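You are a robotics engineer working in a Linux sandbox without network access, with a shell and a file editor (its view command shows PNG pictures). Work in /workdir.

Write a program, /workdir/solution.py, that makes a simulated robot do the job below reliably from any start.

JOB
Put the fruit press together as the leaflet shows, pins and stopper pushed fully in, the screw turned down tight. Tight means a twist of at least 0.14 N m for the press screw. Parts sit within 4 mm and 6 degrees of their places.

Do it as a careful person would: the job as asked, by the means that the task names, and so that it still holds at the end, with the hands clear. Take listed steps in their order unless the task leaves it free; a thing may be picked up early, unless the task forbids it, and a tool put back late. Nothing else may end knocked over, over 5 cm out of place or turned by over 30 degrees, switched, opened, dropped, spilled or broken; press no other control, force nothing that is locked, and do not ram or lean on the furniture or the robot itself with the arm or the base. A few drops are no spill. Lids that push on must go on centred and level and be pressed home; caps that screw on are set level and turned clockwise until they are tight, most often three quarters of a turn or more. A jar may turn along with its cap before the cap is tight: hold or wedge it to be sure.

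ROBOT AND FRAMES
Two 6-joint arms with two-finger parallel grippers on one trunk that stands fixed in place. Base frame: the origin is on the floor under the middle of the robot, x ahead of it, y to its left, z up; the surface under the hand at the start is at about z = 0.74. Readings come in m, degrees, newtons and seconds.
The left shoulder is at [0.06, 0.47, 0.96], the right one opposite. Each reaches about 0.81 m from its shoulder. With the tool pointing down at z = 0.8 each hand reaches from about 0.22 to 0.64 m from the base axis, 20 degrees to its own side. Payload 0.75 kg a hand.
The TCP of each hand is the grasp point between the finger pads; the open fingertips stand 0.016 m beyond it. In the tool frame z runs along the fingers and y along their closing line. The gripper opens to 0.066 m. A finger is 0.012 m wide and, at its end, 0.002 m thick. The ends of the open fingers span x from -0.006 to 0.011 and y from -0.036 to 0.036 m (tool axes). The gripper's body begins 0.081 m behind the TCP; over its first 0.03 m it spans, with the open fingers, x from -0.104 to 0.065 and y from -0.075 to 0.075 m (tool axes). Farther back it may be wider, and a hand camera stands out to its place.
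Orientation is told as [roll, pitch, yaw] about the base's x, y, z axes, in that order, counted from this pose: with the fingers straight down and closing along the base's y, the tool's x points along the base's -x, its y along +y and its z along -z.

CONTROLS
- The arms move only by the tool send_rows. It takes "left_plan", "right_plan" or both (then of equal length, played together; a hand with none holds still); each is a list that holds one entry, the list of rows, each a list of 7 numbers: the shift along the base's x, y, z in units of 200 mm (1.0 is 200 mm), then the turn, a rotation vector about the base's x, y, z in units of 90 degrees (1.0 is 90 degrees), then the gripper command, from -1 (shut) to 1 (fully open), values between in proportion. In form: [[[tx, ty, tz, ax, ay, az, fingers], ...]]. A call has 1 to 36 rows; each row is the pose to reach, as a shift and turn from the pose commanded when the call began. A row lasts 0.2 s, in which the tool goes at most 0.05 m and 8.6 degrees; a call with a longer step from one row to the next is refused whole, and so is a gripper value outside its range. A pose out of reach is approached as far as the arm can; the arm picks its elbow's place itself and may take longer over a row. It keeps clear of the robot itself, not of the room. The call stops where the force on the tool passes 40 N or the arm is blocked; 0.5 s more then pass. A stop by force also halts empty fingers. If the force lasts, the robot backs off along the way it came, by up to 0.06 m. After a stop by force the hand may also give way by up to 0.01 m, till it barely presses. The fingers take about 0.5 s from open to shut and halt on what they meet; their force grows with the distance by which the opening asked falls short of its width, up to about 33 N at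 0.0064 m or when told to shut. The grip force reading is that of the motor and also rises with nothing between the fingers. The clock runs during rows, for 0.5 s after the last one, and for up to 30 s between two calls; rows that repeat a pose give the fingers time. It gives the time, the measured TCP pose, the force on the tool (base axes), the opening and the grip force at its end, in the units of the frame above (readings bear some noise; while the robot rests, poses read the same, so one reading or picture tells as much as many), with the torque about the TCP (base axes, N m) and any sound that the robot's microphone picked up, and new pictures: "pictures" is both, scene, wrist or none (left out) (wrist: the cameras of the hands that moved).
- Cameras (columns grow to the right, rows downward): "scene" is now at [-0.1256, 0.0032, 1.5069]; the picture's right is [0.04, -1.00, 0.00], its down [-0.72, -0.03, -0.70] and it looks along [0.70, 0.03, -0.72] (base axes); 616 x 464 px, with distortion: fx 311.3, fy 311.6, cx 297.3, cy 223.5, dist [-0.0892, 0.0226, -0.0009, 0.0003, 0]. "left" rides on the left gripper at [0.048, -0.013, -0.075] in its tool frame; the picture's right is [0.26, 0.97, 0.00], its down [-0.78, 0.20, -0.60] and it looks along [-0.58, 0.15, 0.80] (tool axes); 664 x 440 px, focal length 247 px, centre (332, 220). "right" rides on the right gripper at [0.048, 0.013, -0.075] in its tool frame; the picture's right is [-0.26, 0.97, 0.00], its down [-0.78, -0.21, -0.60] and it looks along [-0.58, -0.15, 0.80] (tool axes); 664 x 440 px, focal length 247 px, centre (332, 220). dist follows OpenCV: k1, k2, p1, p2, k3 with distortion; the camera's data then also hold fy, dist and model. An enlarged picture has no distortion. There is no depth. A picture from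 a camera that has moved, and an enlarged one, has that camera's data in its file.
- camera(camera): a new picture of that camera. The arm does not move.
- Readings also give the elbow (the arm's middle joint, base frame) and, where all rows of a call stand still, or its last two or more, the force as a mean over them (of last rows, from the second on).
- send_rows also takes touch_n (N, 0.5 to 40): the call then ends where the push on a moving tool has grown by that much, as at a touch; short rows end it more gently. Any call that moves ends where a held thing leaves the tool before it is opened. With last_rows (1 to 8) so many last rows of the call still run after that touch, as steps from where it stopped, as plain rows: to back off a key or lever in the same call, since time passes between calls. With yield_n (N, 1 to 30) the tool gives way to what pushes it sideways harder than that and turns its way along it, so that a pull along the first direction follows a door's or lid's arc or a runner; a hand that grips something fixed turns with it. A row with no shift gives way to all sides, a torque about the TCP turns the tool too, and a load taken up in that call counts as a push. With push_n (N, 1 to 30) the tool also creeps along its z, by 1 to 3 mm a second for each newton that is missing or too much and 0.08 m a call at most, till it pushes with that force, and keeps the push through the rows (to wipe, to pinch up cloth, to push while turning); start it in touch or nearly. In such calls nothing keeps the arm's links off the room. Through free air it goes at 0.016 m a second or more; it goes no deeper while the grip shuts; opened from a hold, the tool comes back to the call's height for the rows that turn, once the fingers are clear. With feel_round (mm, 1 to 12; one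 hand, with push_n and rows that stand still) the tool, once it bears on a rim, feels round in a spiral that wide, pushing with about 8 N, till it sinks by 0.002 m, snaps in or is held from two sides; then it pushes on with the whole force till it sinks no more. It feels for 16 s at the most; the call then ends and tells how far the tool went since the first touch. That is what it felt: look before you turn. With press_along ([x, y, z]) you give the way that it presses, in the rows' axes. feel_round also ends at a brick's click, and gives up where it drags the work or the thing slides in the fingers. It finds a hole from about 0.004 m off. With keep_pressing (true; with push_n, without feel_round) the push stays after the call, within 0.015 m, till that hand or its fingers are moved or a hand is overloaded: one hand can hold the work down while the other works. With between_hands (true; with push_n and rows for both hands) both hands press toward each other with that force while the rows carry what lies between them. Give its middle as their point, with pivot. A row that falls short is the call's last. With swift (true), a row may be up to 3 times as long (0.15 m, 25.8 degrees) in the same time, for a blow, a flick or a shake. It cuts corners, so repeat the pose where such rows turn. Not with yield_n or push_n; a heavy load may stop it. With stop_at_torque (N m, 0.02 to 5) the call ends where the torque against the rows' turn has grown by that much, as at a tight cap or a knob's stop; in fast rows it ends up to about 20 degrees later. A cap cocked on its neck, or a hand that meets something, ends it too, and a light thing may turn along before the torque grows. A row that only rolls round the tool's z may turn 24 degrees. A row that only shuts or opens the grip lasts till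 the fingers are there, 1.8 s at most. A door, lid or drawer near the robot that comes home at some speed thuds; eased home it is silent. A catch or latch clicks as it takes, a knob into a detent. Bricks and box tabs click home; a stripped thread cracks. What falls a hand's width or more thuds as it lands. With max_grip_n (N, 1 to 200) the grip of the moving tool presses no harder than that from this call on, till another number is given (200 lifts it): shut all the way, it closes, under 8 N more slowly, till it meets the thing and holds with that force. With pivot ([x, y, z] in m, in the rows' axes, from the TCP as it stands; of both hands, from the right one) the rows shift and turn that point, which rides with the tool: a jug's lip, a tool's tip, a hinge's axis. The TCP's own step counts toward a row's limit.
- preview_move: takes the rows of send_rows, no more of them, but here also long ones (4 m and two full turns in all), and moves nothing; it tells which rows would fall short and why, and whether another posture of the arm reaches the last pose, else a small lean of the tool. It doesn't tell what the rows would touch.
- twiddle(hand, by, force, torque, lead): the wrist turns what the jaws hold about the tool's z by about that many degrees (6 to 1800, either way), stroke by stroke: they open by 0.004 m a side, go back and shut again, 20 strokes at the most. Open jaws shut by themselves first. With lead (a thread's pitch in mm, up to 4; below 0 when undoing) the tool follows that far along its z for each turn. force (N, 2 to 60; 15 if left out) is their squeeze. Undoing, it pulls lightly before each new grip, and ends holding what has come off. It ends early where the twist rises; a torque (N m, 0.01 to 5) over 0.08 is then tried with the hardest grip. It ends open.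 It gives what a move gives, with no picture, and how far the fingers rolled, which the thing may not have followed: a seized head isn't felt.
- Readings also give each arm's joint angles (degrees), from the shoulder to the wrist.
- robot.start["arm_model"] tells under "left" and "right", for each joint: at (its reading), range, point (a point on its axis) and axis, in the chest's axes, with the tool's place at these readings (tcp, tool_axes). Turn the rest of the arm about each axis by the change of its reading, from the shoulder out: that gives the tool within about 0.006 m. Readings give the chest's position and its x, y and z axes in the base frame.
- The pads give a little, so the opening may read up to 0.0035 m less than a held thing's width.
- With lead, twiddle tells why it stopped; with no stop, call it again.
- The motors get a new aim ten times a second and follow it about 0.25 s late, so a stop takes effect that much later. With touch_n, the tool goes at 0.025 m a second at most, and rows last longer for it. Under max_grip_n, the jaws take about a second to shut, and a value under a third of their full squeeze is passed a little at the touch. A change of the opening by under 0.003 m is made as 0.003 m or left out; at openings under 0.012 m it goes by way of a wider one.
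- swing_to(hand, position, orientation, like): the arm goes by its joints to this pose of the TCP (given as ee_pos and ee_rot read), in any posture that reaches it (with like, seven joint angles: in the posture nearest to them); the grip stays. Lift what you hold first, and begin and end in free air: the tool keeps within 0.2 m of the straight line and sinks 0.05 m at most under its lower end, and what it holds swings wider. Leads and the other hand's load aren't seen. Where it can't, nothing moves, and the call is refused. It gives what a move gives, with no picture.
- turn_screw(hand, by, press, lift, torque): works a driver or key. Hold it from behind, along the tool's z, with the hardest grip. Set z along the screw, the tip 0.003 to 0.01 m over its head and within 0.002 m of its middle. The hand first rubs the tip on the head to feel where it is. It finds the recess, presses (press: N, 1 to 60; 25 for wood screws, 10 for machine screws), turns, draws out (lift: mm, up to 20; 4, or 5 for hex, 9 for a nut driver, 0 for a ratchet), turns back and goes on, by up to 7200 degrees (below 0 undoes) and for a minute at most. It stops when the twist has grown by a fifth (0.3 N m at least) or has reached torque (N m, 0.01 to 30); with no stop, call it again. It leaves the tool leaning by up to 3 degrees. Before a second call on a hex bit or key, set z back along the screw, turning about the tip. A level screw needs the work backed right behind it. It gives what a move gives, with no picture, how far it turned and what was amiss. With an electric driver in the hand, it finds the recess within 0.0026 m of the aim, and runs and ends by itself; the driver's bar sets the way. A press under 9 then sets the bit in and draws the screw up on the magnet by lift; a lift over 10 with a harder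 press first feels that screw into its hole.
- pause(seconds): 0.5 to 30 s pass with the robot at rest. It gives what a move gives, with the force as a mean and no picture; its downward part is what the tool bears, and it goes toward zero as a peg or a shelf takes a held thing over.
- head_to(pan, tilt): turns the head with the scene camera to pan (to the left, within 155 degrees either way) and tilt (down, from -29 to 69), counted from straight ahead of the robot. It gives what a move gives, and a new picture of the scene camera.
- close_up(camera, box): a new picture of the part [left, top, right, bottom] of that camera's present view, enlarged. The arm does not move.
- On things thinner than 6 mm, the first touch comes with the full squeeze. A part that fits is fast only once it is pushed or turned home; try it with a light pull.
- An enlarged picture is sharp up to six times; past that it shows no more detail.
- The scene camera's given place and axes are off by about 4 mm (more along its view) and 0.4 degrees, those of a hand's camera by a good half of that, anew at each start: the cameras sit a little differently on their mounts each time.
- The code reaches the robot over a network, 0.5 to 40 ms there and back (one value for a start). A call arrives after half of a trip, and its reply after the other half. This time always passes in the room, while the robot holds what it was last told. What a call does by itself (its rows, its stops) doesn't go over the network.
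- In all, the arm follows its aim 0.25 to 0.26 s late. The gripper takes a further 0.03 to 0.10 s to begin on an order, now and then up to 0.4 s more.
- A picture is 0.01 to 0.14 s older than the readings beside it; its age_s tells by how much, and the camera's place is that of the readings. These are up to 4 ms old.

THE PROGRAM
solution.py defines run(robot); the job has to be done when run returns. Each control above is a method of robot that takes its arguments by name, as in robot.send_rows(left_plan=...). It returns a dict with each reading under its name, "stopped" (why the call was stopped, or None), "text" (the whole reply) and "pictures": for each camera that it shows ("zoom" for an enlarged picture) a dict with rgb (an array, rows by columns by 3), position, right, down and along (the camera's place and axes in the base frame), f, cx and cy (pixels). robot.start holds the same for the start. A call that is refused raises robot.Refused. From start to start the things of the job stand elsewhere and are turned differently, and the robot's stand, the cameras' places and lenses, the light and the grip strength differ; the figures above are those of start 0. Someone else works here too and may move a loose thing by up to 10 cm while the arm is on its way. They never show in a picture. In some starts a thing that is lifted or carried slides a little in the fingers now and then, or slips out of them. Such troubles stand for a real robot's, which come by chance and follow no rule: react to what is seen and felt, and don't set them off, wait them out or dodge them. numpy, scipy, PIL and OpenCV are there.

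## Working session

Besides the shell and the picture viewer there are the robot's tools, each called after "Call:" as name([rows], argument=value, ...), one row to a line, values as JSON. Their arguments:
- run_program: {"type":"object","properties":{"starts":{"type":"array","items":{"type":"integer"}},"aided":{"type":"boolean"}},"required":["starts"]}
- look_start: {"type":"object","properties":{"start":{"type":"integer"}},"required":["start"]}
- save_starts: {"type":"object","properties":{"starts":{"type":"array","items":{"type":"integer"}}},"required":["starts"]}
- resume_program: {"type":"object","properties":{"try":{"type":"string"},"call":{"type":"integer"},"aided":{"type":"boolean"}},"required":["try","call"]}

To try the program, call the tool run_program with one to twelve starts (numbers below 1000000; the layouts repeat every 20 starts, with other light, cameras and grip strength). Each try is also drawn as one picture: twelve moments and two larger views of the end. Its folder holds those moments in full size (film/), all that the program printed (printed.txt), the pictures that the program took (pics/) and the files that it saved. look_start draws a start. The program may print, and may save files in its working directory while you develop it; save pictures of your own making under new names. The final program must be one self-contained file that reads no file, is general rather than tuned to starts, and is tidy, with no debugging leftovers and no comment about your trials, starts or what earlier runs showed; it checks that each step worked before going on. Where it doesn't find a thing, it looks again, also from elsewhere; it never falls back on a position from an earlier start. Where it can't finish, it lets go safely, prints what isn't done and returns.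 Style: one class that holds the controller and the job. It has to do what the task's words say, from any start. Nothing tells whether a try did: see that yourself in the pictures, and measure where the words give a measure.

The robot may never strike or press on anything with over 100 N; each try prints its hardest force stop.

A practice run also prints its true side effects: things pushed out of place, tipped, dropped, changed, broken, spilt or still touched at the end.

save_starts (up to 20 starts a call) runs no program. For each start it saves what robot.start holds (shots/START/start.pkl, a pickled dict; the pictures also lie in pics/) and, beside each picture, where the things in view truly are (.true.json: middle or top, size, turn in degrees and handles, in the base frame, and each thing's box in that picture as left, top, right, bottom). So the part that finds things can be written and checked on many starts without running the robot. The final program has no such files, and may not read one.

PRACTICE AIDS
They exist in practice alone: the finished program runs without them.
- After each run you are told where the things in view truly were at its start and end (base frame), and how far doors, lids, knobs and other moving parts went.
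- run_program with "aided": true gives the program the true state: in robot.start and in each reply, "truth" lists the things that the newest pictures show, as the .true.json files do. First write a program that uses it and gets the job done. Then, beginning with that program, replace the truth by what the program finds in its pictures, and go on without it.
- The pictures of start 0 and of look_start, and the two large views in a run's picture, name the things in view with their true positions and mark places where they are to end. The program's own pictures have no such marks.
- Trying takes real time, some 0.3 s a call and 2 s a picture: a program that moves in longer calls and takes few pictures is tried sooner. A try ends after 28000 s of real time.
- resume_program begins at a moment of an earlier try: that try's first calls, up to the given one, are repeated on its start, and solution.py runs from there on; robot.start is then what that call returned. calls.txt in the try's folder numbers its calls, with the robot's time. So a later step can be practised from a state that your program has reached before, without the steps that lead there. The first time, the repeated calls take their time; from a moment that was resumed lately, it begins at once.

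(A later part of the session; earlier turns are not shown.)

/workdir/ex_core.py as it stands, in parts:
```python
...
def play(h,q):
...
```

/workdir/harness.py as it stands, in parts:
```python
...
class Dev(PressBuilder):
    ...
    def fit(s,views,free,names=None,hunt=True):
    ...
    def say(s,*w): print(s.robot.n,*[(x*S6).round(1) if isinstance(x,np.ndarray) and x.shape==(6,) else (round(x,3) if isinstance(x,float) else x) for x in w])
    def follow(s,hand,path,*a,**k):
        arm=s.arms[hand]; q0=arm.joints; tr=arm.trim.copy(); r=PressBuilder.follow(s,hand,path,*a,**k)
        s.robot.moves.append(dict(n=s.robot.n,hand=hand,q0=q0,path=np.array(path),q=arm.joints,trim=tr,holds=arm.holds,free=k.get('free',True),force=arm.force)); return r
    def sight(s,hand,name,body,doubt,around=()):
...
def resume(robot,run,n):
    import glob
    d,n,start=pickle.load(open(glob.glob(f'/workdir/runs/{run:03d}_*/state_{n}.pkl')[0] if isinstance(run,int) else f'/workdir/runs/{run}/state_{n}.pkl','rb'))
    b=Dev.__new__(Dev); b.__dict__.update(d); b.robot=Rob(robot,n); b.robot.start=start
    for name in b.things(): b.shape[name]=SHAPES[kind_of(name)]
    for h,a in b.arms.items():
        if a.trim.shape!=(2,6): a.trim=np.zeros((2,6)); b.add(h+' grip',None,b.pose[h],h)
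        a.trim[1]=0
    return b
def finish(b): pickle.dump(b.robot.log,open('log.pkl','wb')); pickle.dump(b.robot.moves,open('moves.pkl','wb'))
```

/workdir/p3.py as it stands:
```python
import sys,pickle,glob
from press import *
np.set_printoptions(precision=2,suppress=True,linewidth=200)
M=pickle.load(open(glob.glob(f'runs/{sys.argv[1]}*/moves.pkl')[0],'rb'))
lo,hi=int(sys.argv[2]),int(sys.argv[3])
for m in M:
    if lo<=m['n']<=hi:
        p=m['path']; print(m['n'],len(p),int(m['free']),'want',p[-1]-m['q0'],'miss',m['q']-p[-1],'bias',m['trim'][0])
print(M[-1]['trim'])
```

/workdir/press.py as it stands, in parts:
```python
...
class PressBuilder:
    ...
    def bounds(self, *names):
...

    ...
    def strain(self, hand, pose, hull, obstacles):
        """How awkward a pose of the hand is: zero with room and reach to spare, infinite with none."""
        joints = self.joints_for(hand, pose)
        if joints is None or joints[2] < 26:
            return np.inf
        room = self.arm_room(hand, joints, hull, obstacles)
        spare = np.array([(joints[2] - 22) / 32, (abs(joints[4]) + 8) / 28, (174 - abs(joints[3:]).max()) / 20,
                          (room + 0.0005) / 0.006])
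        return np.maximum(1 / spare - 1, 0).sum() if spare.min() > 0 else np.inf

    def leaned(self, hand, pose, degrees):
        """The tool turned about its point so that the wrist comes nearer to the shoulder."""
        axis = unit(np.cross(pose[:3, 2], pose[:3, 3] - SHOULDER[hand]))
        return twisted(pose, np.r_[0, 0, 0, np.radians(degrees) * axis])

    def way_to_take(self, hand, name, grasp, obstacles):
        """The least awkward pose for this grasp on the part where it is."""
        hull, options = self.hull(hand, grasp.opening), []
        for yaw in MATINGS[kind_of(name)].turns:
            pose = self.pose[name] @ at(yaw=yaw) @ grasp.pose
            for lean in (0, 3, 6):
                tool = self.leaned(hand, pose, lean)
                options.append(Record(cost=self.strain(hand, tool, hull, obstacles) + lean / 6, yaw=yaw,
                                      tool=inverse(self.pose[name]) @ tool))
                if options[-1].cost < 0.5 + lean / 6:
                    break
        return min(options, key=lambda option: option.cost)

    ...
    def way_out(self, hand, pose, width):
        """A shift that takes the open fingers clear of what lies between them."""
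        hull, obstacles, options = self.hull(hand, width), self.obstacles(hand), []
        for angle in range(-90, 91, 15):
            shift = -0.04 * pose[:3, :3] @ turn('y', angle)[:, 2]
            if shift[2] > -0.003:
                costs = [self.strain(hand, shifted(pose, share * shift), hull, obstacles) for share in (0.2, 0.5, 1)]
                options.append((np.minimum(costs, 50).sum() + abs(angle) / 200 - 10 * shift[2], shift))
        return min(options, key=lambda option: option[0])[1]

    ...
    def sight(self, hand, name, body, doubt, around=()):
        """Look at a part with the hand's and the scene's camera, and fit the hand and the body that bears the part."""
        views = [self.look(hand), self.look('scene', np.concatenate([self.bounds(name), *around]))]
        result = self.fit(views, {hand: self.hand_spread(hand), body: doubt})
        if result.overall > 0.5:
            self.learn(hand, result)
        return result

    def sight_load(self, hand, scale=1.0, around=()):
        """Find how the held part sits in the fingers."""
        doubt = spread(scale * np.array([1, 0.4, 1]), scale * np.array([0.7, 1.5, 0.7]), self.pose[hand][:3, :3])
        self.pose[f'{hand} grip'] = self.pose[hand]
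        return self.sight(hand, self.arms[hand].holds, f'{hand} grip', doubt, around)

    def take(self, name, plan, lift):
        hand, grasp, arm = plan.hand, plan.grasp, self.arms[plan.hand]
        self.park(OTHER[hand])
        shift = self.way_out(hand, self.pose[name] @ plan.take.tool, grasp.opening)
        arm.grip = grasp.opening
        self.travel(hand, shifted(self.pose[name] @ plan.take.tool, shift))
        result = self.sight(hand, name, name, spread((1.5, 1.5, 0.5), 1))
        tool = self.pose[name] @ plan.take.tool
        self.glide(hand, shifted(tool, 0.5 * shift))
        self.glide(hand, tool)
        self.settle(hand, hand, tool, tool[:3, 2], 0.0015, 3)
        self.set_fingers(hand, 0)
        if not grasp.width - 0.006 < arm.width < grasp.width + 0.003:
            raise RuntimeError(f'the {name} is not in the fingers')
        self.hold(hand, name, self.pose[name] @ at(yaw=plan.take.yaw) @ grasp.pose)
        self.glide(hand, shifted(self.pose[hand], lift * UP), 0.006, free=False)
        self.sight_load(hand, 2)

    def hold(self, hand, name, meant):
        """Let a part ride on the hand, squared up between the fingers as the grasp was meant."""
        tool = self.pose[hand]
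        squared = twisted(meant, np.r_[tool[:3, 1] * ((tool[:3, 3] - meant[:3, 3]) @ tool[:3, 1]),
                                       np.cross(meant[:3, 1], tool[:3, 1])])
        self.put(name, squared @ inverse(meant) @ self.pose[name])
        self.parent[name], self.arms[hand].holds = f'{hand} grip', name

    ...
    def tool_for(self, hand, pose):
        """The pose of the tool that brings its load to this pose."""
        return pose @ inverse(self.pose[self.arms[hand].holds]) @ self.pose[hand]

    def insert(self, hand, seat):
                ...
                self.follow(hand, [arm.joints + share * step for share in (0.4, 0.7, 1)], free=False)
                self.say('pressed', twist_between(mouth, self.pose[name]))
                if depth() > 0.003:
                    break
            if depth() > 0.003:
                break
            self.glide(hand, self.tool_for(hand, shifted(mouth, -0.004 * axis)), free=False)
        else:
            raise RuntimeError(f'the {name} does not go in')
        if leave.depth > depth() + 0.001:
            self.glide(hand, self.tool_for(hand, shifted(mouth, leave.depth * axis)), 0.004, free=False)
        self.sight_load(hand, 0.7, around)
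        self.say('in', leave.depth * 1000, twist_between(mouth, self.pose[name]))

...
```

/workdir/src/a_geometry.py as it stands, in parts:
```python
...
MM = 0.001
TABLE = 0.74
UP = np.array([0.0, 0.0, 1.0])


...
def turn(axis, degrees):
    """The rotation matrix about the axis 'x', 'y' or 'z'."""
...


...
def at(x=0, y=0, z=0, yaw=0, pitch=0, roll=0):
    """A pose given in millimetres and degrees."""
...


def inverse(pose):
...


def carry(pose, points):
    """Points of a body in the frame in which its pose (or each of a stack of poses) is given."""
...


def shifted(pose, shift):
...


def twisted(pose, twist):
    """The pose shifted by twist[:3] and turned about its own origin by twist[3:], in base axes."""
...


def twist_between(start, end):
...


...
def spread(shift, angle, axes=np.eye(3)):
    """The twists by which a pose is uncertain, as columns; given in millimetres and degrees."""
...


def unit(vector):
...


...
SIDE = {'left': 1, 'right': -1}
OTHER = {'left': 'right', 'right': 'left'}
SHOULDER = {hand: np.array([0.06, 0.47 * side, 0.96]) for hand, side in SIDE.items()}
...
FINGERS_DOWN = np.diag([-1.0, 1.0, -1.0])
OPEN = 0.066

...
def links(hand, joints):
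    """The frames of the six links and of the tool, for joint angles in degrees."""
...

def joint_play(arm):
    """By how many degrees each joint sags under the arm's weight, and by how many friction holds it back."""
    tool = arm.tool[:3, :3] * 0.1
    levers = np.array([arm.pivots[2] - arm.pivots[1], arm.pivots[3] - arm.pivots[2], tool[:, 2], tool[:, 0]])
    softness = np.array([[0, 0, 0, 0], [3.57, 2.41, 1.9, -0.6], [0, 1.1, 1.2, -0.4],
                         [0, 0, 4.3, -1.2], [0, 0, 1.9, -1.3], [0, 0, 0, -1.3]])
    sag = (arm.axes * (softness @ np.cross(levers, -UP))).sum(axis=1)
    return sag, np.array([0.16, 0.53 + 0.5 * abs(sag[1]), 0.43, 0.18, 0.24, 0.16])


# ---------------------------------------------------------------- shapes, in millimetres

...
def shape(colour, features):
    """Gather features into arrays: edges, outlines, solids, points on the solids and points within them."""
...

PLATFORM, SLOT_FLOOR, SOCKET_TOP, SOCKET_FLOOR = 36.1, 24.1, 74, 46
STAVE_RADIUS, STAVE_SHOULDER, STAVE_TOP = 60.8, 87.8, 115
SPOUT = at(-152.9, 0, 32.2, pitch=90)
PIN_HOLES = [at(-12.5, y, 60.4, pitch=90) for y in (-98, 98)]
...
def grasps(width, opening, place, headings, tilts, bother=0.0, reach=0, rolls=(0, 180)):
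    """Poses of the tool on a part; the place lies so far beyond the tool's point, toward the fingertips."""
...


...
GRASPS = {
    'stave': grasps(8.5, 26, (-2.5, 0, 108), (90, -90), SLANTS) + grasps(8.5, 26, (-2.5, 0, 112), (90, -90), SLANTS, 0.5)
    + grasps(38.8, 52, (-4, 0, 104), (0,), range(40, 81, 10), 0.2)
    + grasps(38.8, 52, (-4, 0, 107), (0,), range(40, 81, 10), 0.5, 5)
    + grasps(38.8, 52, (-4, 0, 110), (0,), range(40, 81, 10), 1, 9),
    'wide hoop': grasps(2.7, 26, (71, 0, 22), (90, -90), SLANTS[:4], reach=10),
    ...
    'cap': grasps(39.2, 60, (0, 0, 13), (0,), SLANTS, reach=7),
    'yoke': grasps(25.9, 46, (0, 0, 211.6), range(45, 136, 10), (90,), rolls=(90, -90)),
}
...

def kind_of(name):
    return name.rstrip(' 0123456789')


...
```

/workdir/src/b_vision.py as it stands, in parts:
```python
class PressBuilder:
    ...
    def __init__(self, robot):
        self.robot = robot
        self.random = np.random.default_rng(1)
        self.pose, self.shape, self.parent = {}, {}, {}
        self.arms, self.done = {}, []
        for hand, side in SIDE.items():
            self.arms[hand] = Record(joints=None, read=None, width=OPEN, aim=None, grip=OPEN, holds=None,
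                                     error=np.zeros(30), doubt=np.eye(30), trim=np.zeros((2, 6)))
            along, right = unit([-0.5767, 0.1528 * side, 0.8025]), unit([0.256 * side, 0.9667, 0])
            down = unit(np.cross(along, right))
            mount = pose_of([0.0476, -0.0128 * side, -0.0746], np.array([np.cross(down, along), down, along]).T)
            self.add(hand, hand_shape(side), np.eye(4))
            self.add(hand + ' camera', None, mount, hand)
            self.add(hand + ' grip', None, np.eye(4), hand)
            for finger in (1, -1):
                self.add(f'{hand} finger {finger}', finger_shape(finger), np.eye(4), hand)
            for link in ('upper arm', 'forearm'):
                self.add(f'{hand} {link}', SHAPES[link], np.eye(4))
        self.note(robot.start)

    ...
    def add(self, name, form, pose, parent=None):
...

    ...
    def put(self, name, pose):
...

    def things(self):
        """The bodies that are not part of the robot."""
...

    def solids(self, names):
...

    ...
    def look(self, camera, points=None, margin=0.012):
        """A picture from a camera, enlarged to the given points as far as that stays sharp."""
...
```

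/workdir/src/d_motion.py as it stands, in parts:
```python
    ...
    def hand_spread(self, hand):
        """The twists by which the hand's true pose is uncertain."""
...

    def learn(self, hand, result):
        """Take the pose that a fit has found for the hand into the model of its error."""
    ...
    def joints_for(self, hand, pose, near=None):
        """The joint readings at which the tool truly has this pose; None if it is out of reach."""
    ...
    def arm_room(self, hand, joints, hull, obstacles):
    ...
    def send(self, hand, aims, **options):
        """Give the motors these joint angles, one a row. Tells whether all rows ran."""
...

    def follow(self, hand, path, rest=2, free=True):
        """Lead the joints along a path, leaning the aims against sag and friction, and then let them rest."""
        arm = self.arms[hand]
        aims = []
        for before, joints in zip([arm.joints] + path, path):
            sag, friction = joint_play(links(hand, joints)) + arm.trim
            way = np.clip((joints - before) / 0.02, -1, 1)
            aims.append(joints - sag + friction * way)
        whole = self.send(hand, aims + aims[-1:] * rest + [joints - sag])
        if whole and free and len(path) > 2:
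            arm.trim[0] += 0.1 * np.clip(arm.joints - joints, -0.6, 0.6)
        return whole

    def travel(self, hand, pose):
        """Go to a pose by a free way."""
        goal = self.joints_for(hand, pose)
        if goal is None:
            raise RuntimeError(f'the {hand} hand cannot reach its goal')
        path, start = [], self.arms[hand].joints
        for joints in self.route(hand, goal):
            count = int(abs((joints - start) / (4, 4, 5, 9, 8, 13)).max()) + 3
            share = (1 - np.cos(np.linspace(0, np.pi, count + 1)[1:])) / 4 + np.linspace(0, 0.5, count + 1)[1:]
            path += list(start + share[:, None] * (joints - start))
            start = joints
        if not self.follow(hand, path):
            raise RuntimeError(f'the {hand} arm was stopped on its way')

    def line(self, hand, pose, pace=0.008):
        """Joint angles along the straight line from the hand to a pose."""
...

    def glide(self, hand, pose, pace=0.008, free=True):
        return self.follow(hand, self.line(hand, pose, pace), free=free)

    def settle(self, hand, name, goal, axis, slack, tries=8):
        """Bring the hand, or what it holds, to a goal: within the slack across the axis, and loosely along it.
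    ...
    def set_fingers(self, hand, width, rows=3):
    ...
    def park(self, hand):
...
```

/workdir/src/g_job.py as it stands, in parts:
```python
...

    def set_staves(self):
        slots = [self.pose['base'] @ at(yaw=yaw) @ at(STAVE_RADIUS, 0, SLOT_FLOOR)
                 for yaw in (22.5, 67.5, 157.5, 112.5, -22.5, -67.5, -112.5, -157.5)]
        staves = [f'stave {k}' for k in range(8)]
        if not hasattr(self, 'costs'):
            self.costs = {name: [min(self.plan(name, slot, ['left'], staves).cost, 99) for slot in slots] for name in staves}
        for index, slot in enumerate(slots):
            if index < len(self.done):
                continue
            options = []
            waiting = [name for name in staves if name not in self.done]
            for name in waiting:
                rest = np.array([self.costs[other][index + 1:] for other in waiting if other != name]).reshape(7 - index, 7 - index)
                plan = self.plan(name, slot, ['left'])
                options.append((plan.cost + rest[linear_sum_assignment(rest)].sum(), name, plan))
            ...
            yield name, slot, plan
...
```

View /workdir/tmp/m.png

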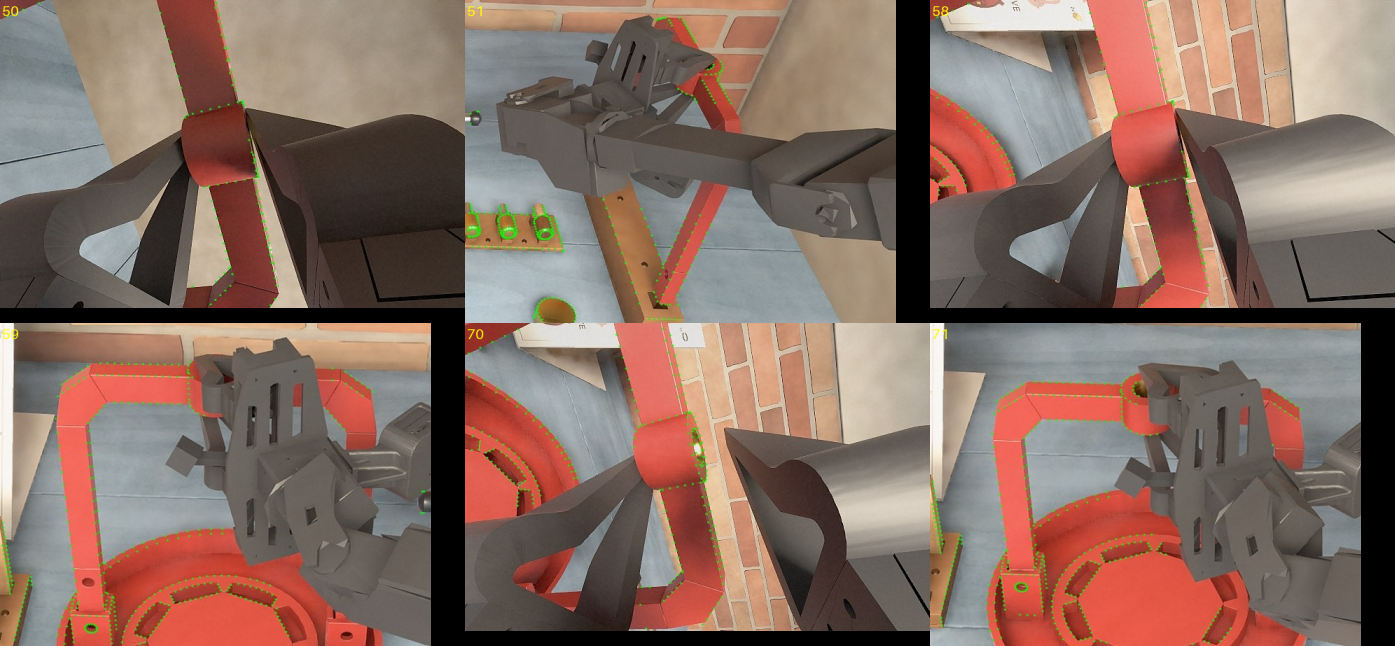

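```bash
cd /workdir
python - <<'EOF'
s=open('src/a_geometry.py').read()
s=s.replace("36.1, 24.1, 74, 46","36.1, 24.1, 74, 24")
s=s.replace("UP = np.array([0.0, 0.0, 1.0])","UP = np.array([0.0, 0.0, 1.0])\nSTILL = np.zeros(3)")
a=s.index('def joint_play('); b=s.index('# ---------------------------------------------------------------- shapes')
s=s[:a]+'''def joint_give(arm, force, point):
    """By how many degrees each joint gives way to a force at a point."""
    return np.degrees(np.cross(arm.axes, point - arm.pivots) @ force / STIFFNESS)


def joint_play(arm, weight=0.0):
    """By how many degrees each joint sags under the arm and its load, and by how many friction holds it back."""
    tool = arm.tool[:3, :3] * 0.1
    levers = np.array([arm.pivots[2] - arm.pivots[1], arm.pivots[3] - arm.pivots[2], tool[:, 2], tool[:, 0]])
    softness = np.array([[0, 0, 0, 0], [3.57, 2.41, 1.9, -0.6], [0, 1.1, 1.2, -0.4],
                         [0, 0, 4.3, -1.2], [0, 0, 1.9, -1.3], [0, 0, 0, -1.3]])
    sag = (arm.axes * (softness @ np.cross(levers, -UP))).sum(axis=1) + joint_give(arm, -weight * UP, arm.tool[:3, 3])
    return sag, np.array([0.16, 0.53 + 0.5 * abs(sag[1]), 0.43, 0.18, 0.24, 0.16])


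'''+s[b:]
s=s.replace("OPEN = 0.066","STIFFNESS = np.array([160, 170, 300, 42, 70, 14])\nOPEN = 0.066")
a=s.index("    'yoke': grasps("); b=s.index('def kind_of(')
s=s[:a]+'''    'yoke': grasps(25.9, 52, (0, 0, 211.6), range(45, 136, 10), (90,), rolls=(90, -90)),
    'screw': grasps(30, 54, (0, 0, 97), (40, 55, 90, 125, 140), range(50, 91, 10)),
    'pin': grasps(18, 38, (0, 0, 11), (0,), range(150, 59, -10), reach=6),
}
GRASPS['stopper'] = GRASPS['pin']
TURNS = {kind: range(0, 360, 15) for kind in GRASPS} | {'stave': (0,), 'yoke': (0, 180), 'screw': (0, 180)}
WEIGHTS = {'stave': 0.3, 'wide hoop': 1.2, 'narrow hoop': 0.7, 'plunger': 1.0, 'yoke': 2.6, 'screw': 1.2}


def seat(pose, depth, least, play, axis=-UP, lead=0, turns=None):
    """A place for a part, and how it goes in along the axis, in millimetres.

    The depth of the place and the least depth for letting go count from the mouth, where the part begins to have
    so little play. Before the mouth it may have to be led in over some way.
    """
    return Record(pose=pose, axis=axis, depth=depth * MM, least=least * MM, play=play * MM, lead=lead * MM, turns=turns)


'''+s[b:]
open('src/a_geometry.py','w').write(s)

s=open('src/d_motion.py').read()
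a=s.index('    def follow('); b=s.index('    def travel(')
s=s[:a]+'''    def follow(self, hand, path, push=None):
        """Lead the joints along a path, leaning the aims against sag and friction, and then let them rest.

        A push, in newtons, builds up at the tool along the way. Without one the way is taken to be free.
        """
        arm = self.arms[hand]
        weight = WEIGHTS.get(kind_of(arm.holds or ''), 0.0)
        aims = []
        for k, (before, joints) in enumerate(zip([arm.joints] + path, path)):
            frames = links(hand, joints)
            sag, friction = joint_play(frames, weight)
            give = joint_give(frames, STILL if push is None else push * (k + 1) / len(path), frames.tool[:3, 3])
            way = np.clip((joints - before + 0.05 * give) / 0.02, -1, 1)
            aims.append(joints - sag - arm.trim + give + friction * way)
        whole = self.send(hand, aims + aims[-1:] * 2 + [joints - sag - arm.trim])
        if whole and push is None and len(path) > 2:
            arm.trim = arm.trim + 0.1 * np.clip(arm.joints - joints, -0.6, 0.6)
        return whole

'''+s[b:]
s=s.replace('''    def glide(self, hand, pose, pace=0.008, free=True):
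        return self.follow(hand, self.line(hand, pose, pace), free=free)''','''    def glide(self, hand, pose, pace=0.008, push=None):
        return self.follow(hand, self.line(hand, pose, pace), push)''')
open('src/d_motion.py','w').write(s)
s=open('src/b_vision.py').read()
s=s.replace("trim=np.zeros((2, 6)))","trim=np.zeros(6))")
open('src/b_vision.py','w').write(s)
s=open('harness.py').read()
s=s.replace("if a.trim.shape!=(2,6): a.trim=np.zeros((2,6)); b.add(h+' grip',None,b.pose[h],h)","if h+' grip' not in b.pose: b.add(h+' grip',None,b.pose[h],h)").replace("        a.trim[1]=0\n","        if a.trim.ndim>1: a.trim=a.trim[0]*.3\n")
s=s.replace("free=k.get('free',True)","free=(a[0] if a else k.get('push')) is None")
open('harness.py','w').write(s)
EOF
sed -i "s/m\['trim'\]\[0\]/m['trim']/" p3.py
cat > src/f_handling.py <<'EOF'
    # ------------------------------------------------------------ choosing grasps

    def strain(self, hand, pose, hull, obstacles):
        """How awkward a pose of the hand is: zero with room and reach to spare, infinite with none."""
        joints = self.joints_for(hand, pose)
        if joints is None or joints[2] < 26:
            return np.inf
        room = self.arm_room(hand, joints, hull, obstacles)
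        spare = np.array([(joints[2] - 22) / 32, (abs(joints[4]) + 8) / 28, (174 - abs(joints[3:]).max()) / 20,
                          (room + 0.0005) / 0.006])
        return np.maximum(1 / spare - 1, 0).sum() if spare.min() > 0 else np.inf

    def leaned(self, hand, pose, degrees):
        """The tool turned about its point so that the wrist comes nearer to the shoulder."""
        axis = unit(np.cross(pose[:3, 2], pose[:3, 3] - SHOULDER[hand]))
        return twisted(pose, np.r_[0, 0, 0, np.radians(degrees) * axis])

    def way_to_take(self, hand, name, grasp, obstacles):
        """The least awkward pose for this grasp on the part where it is."""
        hull, options = self.hull(hand, grasp.opening), []
        for yaw in TURNS[kind_of(name)]:
            pose = self.pose[name] @ at(yaw=yaw) @ grasp.pose
            for lean in (0, 3, 6):
                tool = self.leaned(hand, pose, lean)
                options.append(Record(cost=self.strain(hand, tool, hull, obstacles) + lean / 6, yaw=yaw,
                                      tool=inverse(self.pose[name]) @ tool))
                if options[-1].cost < 0.5 + lean / 6:
                    break
        return min(options, key=lambda option: option.cost)

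    def way_to_leave(self, hand, name, tool, width, place, obstacles):
        """The least awkward turn of the part in its place, and depth for letting go, with the tool so on the part."""
        hull, options = self.hull(hand, width + 0.006), []
        for yaw in place.turns or TURNS[kind_of(name)]:
            mouth = shifted(place.pose @ at(yaw=yaw), -place.depth * place.axis)
            before = self.strain(hand, shifted(mouth, -(place.lead + 0.015) * place.axis) @ tool, hull, obstacles) / 2
            for depth in np.unique(np.minimum(place.least + np.array([0, 3, 6, 12]) * MM, place.depth)):
                cost = before + (min(place.depth, place.least + 0.012) - depth) / 0.012
                if cost < np.inf:
                    cost += self.strain(hand, shifted(mouth, depth * place.axis) @ tool, hull, obstacles)
                options.append(Record(cost=cost, mouth=mouth, depth=depth))
        return min(options, key=lambda option: option.cost)

    def plan(self, name, place, hands=SIDE, ignore=()):
        """The least awkward hand and grasp for bringing a part to a place."""
        best = Record(cost=np.inf)
        here, there = (self.solids([thing for thing in self.things() if thing not in left_out])
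                       for left_out in (ignore, [name, *ignore]))
        for hand, grasp in product(hands, GRASPS[kind_of(name)]):
            if grasp.bother < best.cost:
                take = self.way_to_take(hand, name, grasp, here)
                cost = grasp.bother + take.cost
                if cost < best.cost:
                    cost += self.way_to_leave(hand, name, grasp.pose, grasp.width, place, there).cost
                if cost < best.cost:
                    best = Record(cost=cost, hand=hand, grasp=grasp, take=take)
        return best

    def way_out(self, hand, pose, width):
        """A shift that takes the open fingers clear of what lies between them."""
        hull, obstacles, options = self.hull(hand, width), self.obstacles(hand), []
        for angle in range(-90, 91, 15):
            shift = -0.04 * pose[:3, :3] @ turn('y', angle)[:, 2]
            if shift[2] > -0.003:
                costs = [self.strain(hand, shifted(pose, share * shift), hull, obstacles) for share in (0.2, 0.5, 1)]
                options.append((np.minimum(costs, 50).sum() + abs(angle) / 200 - 10 * shift[2], shift))
        return min(options, key=lambda option: option[0])[1]

    # ------------------------------------------------------------ taking and placing

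    def sight(self, hand, name, body, doubt, around=()):
        """Look at a part with the hand's and the scene's camera, and fit the hand and the body that bears the part."""
        views = [self.look(hand), self.look('scene', np.concatenate([self.bounds(name), *around]))]
        result = self.fit(views, {hand: self.hand_spread(hand), body: doubt})
        if result.overall > 0.5:
            self.learn(hand, result)
        return result

    def sight_load(self, hand, scale=1.0, around=()):
        """Find how the held part sits in the fingers."""
        doubt = spread(scale * np.array([1, 0.4, 1]), scale * np.array([0.7, 1.5, 0.7]), self.pose[hand][:3, :3])
        self.pose[f'{hand} grip'] = self.pose[hand]
        return self.sight(hand, self.arms[hand].holds, f'{hand} grip', doubt, around)

    def take(self, name, plan):
        hand, grasp, arm = plan.hand, plan.grasp, self.arms[plan.hand]
        self.park(OTHER[hand])
        shift = self.way_out(hand, self.pose[name] @ plan.take.tool, grasp.opening)
        arm.grip = grasp.opening
        self.travel(hand, shifted(self.pose[name] @ plan.take.tool, shift))
        result = self.sight(hand, name, name, spread((1.5, 1.5, 0.5), 1))
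        tool = self.pose[name] @ plan.take.tool
        self.glide(hand, tool)
        self.settle(hand, hand, tool, tool[:3, 2], 0.0015, 3)
        self.set_fingers(hand, 0)
        if not grasp.width - 0.006 < arm.width < grasp.width + 0.003:
            raise RuntimeError(f'the {name} is not in the fingers')
        self.hold(hand, name, self.pose[name] @ at(yaw=plan.take.yaw) @ grasp.pose)
        points, obstacles = self.bounds(name), self.obstacles(hand)
        lift = next((height for height in np.arange(0.025, 0.08, 0.005)
                     if self.room(points + height * UP, obstacles) > 0.012), 0.03)
        self.glide(hand, shifted(self.pose[hand], lift * UP), 0.006, STILL)
        self.sight_load(hand, 2)

    def hold(self, hand, name, meant):
        """Let a part ride on the hand, squared up between the fingers as the grasp was meant."""
        tool = self.pose[hand]
        squared = twisted(meant, np.r_[tool[:3, 1] * ((tool[:3, 3] - meant[:3, 3]) @ tool[:3, 1]),
                                       np.cross(meant[:3, 1], tool[:3, 1])])
        self.put(name, squared @ inverse(meant) @ self.pose[name])
        self.parent[name], self.arms[hand].holds = f'{hand} grip', name

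    def let_go(self, hand):
        """Open the fingers as far as there is room for them, and draw back."""
        arm = self.arms[hand]
        obstacles = self.obstacles(hand)
        opening = next((width for width in np.minimum(arm.width + np.array([0.024, 0.018, 0.013]), OPEN)
                        if self.room(carry(self.pose[hand], self.hull(hand, width)), obstacles) > 0.003),
                       arm.width + 0.01)
        if arm.holds:
            self.parent[arm.holds], arm.holds = None, None
        self.set_fingers(hand, opening)
        self.glide(hand, shifted(self.pose[hand], self.way_out(hand, self.pose[hand], opening)), 0.006)

    def tool_for(self, hand, pose):
        """The pose of the tool that brings its load to this pose."""
        return pose @ inverse(self.pose[self.arms[hand].holds]) @ self.pose[hand]

    def insert(self, hand, place):
        """Lead the held part into its place, far enough for letting go."""
        arm, axis = self.arms[hand], place.axis
        name = arm.holds
        leave = self.way_to_leave(hand, name, inverse(self.pose[name]) @ self.pose[hand], arm.width, place,
                                  self.obstacles(hand))
        self.say('leave', leave.cost, leave.depth)
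        around = [carry(leave.mouth, self.shape[name].skin)]

        def depth():
            return (self.pose[name] - leave.mouth)[:3, 3] @ axis

        def tool_at(depth):
            return self.tool_for(hand, shifted(leave.mouth, depth * axis))

        self.travel(hand, tool_at(-place.lead - 0.025))
        self.sight_load(hand, 1, around)
        for attempt in range(12):
            self.glide(hand, tool_at(-0.004), push=STILL if attempt else None)
            self.sight_load(hand, 0.5, around)
            ok = self.settle(hand, name, shifted(leave.mouth, -0.003 * axis), axis, place.play, 3)
            self.say('settled', ok, twist_between(leave.mouth, self.pose[name]))
            for force in (1, 3):
                if depth() < 0.003:
                    self.glide(hand, tool_at(max(depth(), 0) + 0.004), 0.003, force * axis)
                    self.say('pressed', twist_between(leave.mouth, self.pose[name]))
            if depth() > 0.003:
                break
        else:
            raise RuntimeError(f'the {name} does not go in')
        for force in (0, 2, 4, 6):
            if depth() < leave.depth - 0.0015:
                self.glide(hand, tool_at(leave.depth), 0.004, force * axis)
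                self.say('deeper', force, twist_between(leave.mouth, self.pose[name]))
        self.sight_load(hand, 0.7, around)
        self.say('in', leave.depth * 1000, twist_between(leave.mouth, self.pose[name]))
        return leave
EOF
python - <<'EOF'
s=open('/workdir/src/g_job.py').read()
s=s.replace("slots = [self.pose['base'] @ at(yaw=yaw) @ at(STAVE_RADIUS, 0, SLOT_FLOOR)","slots = [seat(self.pose['base'] @ at(yaw=yaw) @ at(STAVE_RADIUS, 0, SLOT_FLOOR), 12, 4, 0.75)")
s=s.replace("    def set_staves(self):","""    def places(self):
        base = self.pose['base']
        ahead, shoulder, top = base[:3, 0], SLOT_FLOOR + STAVE_SHOULDER, SLOT_FLOOR + STAVE_TOP
        return {
            'wide hoop': seat(base @ at(z=PLATFORM), shoulder - PLATFORM, -3, 1.5, lead=top - shoulder),
            'narrow hoop': seat(base @ at(z=shoulder), top - shoulder, 3, 1.5),
            'plunger': seat(base @ at(z=PLATFORM), top - PLATFORM, 91, 1.5),
            'cap': seat(base @ at(z=159), 12, 9, 1.2),
            'yoke': seat(base @ at(z=SOCKET_FLOOR, yaw=90), 50, 50, 0.75),
            'pin 0': seat(base @ PIN_HOLES[0] @ at(z=-23), 24, 24, 0.75, ahead),
            'pin 1': seat(base @ PIN_HOLES[1] @ at(z=-23), 24, 24, 0.75, ahead),
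            'screw': seat(base @ at(z=179), 69.6, 10, 1.5, turns=range(0, 360, 15)),
            'stopper': seat(base @ SPOUT @ at(z=-23), 24, 24, 1, ahead),
        }

    def set_staves(self):""")
open('/workdir/src/g_job.py','w').write(s)
EOF
sh build.sh
cat > p1.py <<'EOF'
from harness import *
class R: start=None; Refused=Exception
b=resume(R,14,376)
t=time.time()
B=b.pose['base']
for name,place in b.places().items():
    plan=b.plan(name,place)
    if plan.cost<1e9:
        l=b.way_to_leave(plan.hand,name,plan.grasp.pose,plan.grasp.width,place,b.solids([x for x in b.things() if x!=name]))
        print(name,plan.hand,'%.1f %.1f %.1f'%(plan.cost,plan.take.cost,l.cost),l.depth,(l.mouth@plan.grasp.pose)[:3,2],(l.mouth@plan.grasp.pose)[:3,1],plan.grasp.bother,round(time.time()-t,1))
    else: print(name,'none')
    b.parent[name]=None; b.put(name,place.pose)
EOF
python p1.py
```

```text
wide hoop left 17.2 0.0 16.9 -0.003 [ 0.33  0.09 -0.94] [ 0.25 -0.97  0.  ] 0.3 2.3
narrow hoop left 2.0 0.2 1.8 0.003 [ 0.64 -0.   -0.77] [0. 1. 0.] 0.0 4.8
plunger left 0.0 0.0 0.0 0.103 [ 0.66 -0.39 -0.64] [0.5  0.86 0.  ] 0.0 5.5
cap right 2.3 1.0 1.3 0.012 [ 0.54  0.54 -0.64] [-0.7   0.71  0.  ] 0.0 7.7
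yoke right 0.0 0.0 0.0 0.05 [ 0.91  0.42 -0.  ] [0. 0. 1.] 0.0 7.8
pin 0 right 4.5 2.0 2.4 0.024 [ 0.87 -0.   -0.5 ] [0. 1. 0.] 0.0 10.8
pin 1 none
screw right 2.6 2.5 0.0 0.022 [ 0.58  0.82 -0.  ] [-0.82  0.58  0.  ] 0.0 13.3
stopper right 0.3 0.0 0.3 0.024 [ 0.    0.71 -0.71] [0.   0.71 0.71] 0.0 15.6
```

```bash
cd /workdir; wc -l src/*.py; cat build.sh; cat harness.py
```

```text
  479 src/a_geometry.py
  237 src/b_vision.py
   55 src/c_search.py
  253 src/d_motion.py
   57 src/e_survey.py
  165 src/f_handling.py
   40 src/g_job.py
 1286 total
cat src/*.py > press.py
"""practice harness: logs calls, draws fits, saves state"""
import sys,os,pickle,time,traceback
sys.path.insert(0,'/workdir')
import press
from press import *
from dv import overlay
from PIL import Image
np.set_printoptions(precision=2,suppress=True,linewidth=200)
S6=np.array([1e3]*3+[57.3]*3)
class Rob:
    def __init__(s,r,n=0): s.r=r; s.n=n; s.start=r.start; s.Refused=r.Refused; s.last=r.start; s.truth={}; s.log=[]; s.moves=[]
    def __getattr__(s,k):
        f=getattr(s.r,k)
        def g(**kw):
            r=f(**kw); s.n+=1
            if 'left_ee_pos' in r:
                s.last=r
                if r['stopped']: print('#',s.n,'STOP',r['stopped'])
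                for l in r['text'].split('\n'):
                    if any(w in l for w in('sound','heard','click','thud','crack','short','slip')): print('#',s.n,l[:150])
            if 'truth' in r: s.truth=r['truth']
            s.log.append((s.n,k,r.get('text')))
            return r
        return g
class Dev(PressBuilder):
    draw=True
    def fit(s,views,free,names=None,hunt=True):
        import inspect
        top=inspect.stack()[1].function not in('search',)
        if top and s.draw: pre=pickle.dumps((s.pose,s.parent,free,names,hunt,[(v.camera,v.f,v.centre,v.n) for v in views]))
        r=PressBuilder.fit(s,views,free,names,hunt)
        if top and s.draw:
            os.makedirs('fits',exist_ok=True); s.k=getattr(s,'k',0)+1
            open(f'fits/{views[-1].n:04d}_{s.k}.pkl','wb').write(pre)
            for v in views: Image.fromarray(overlay(s,v,names)).save(f'fits/{v.n:04d}.jpg',quality=88)
        return r
    def say(s,*w): print(s.robot.n,*[(x*S6).round(1) if isinstance(x,np.ndarray) and x.shape==(6,) else (round(x,3) if isinstance(x,float) else x) for x in w])
    def follow(s,hand,path,*a,**k):
        arm=s.arms[hand]; q0=arm.joints; tr=arm.trim.copy(); r=PressBuilder.follow(s,hand,path,*a,**k)
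        s.robot.moves.append(dict(n=s.robot.n,hand=hand,q0=q0,path=np.array(path),q=arm.joints,trim=tr,holds=arm.holds,free=(a[0] if a else k.get('push')) is None,force=arm.force)); return r
    def sight(s,hand,name,body,doubt,around=()):
        h0=s.pose[hand]; g0=inverse(h0)@s.pose[body]; p0=s.pose[name]
        r=PressBuilder.sight(s,hand,name,body,doubt,around)
        s.say('  sight',name,'all %.2f part %.2f/%d'%(r.overall,r.share[name],r.amount[name]),'hand',twist_between(h0,s.pose[hand]),'part',twist_between(p0,s.pose[name]),'w %.1f'%(s.arms[hand].width*1e3)); return r
    def view_of(s,c,p):
        v=PressBuilder.view_of(s,c,p); v.n=s.robot.n; return v
    def mark(s,tag):
        d={k:v for k,v in s.__dict__.items() if k!='robot'}
        pickle.dump((d,s.robot.n,s.robot.start),open(f'state_{s.robot.n}.pkl','wb')); print('== MARK',tag,s.robot.n,'t',s.robot.last['time_s'])
def fresh(robot): return Dev(Rob(robot))
def resume(robot,run,n):
    import glob
    d,n,start=pickle.load(open(glob.glob(f'/workdir/runs/{run:03d}_*/state_{n}.pkl')[0] if isinstance(run,int) else f'/workdir/runs/{run}/state_{n}.pkl','rb'))
    b=Dev.__new__(Dev); b.__dict__.update(d); b.robot=Rob(robot,n); b.robot.start=start
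    for name in b.things(): b.shape[name]=SHAPES[kind_of(name)]
    for h,a in b.arms.items():
        if h+' grip' not in b.pose: b.add(h+' grip',None,b.pose[h],h)
        if a.trim.ndim>1: a.trim=a.trim[0]*.3
    return b
def finish(b): pickle.dump(b.robot.log,open('log.pkl','wb')); pickle.dump(b.robot.moves,open('moves.pkl','wb'))
```

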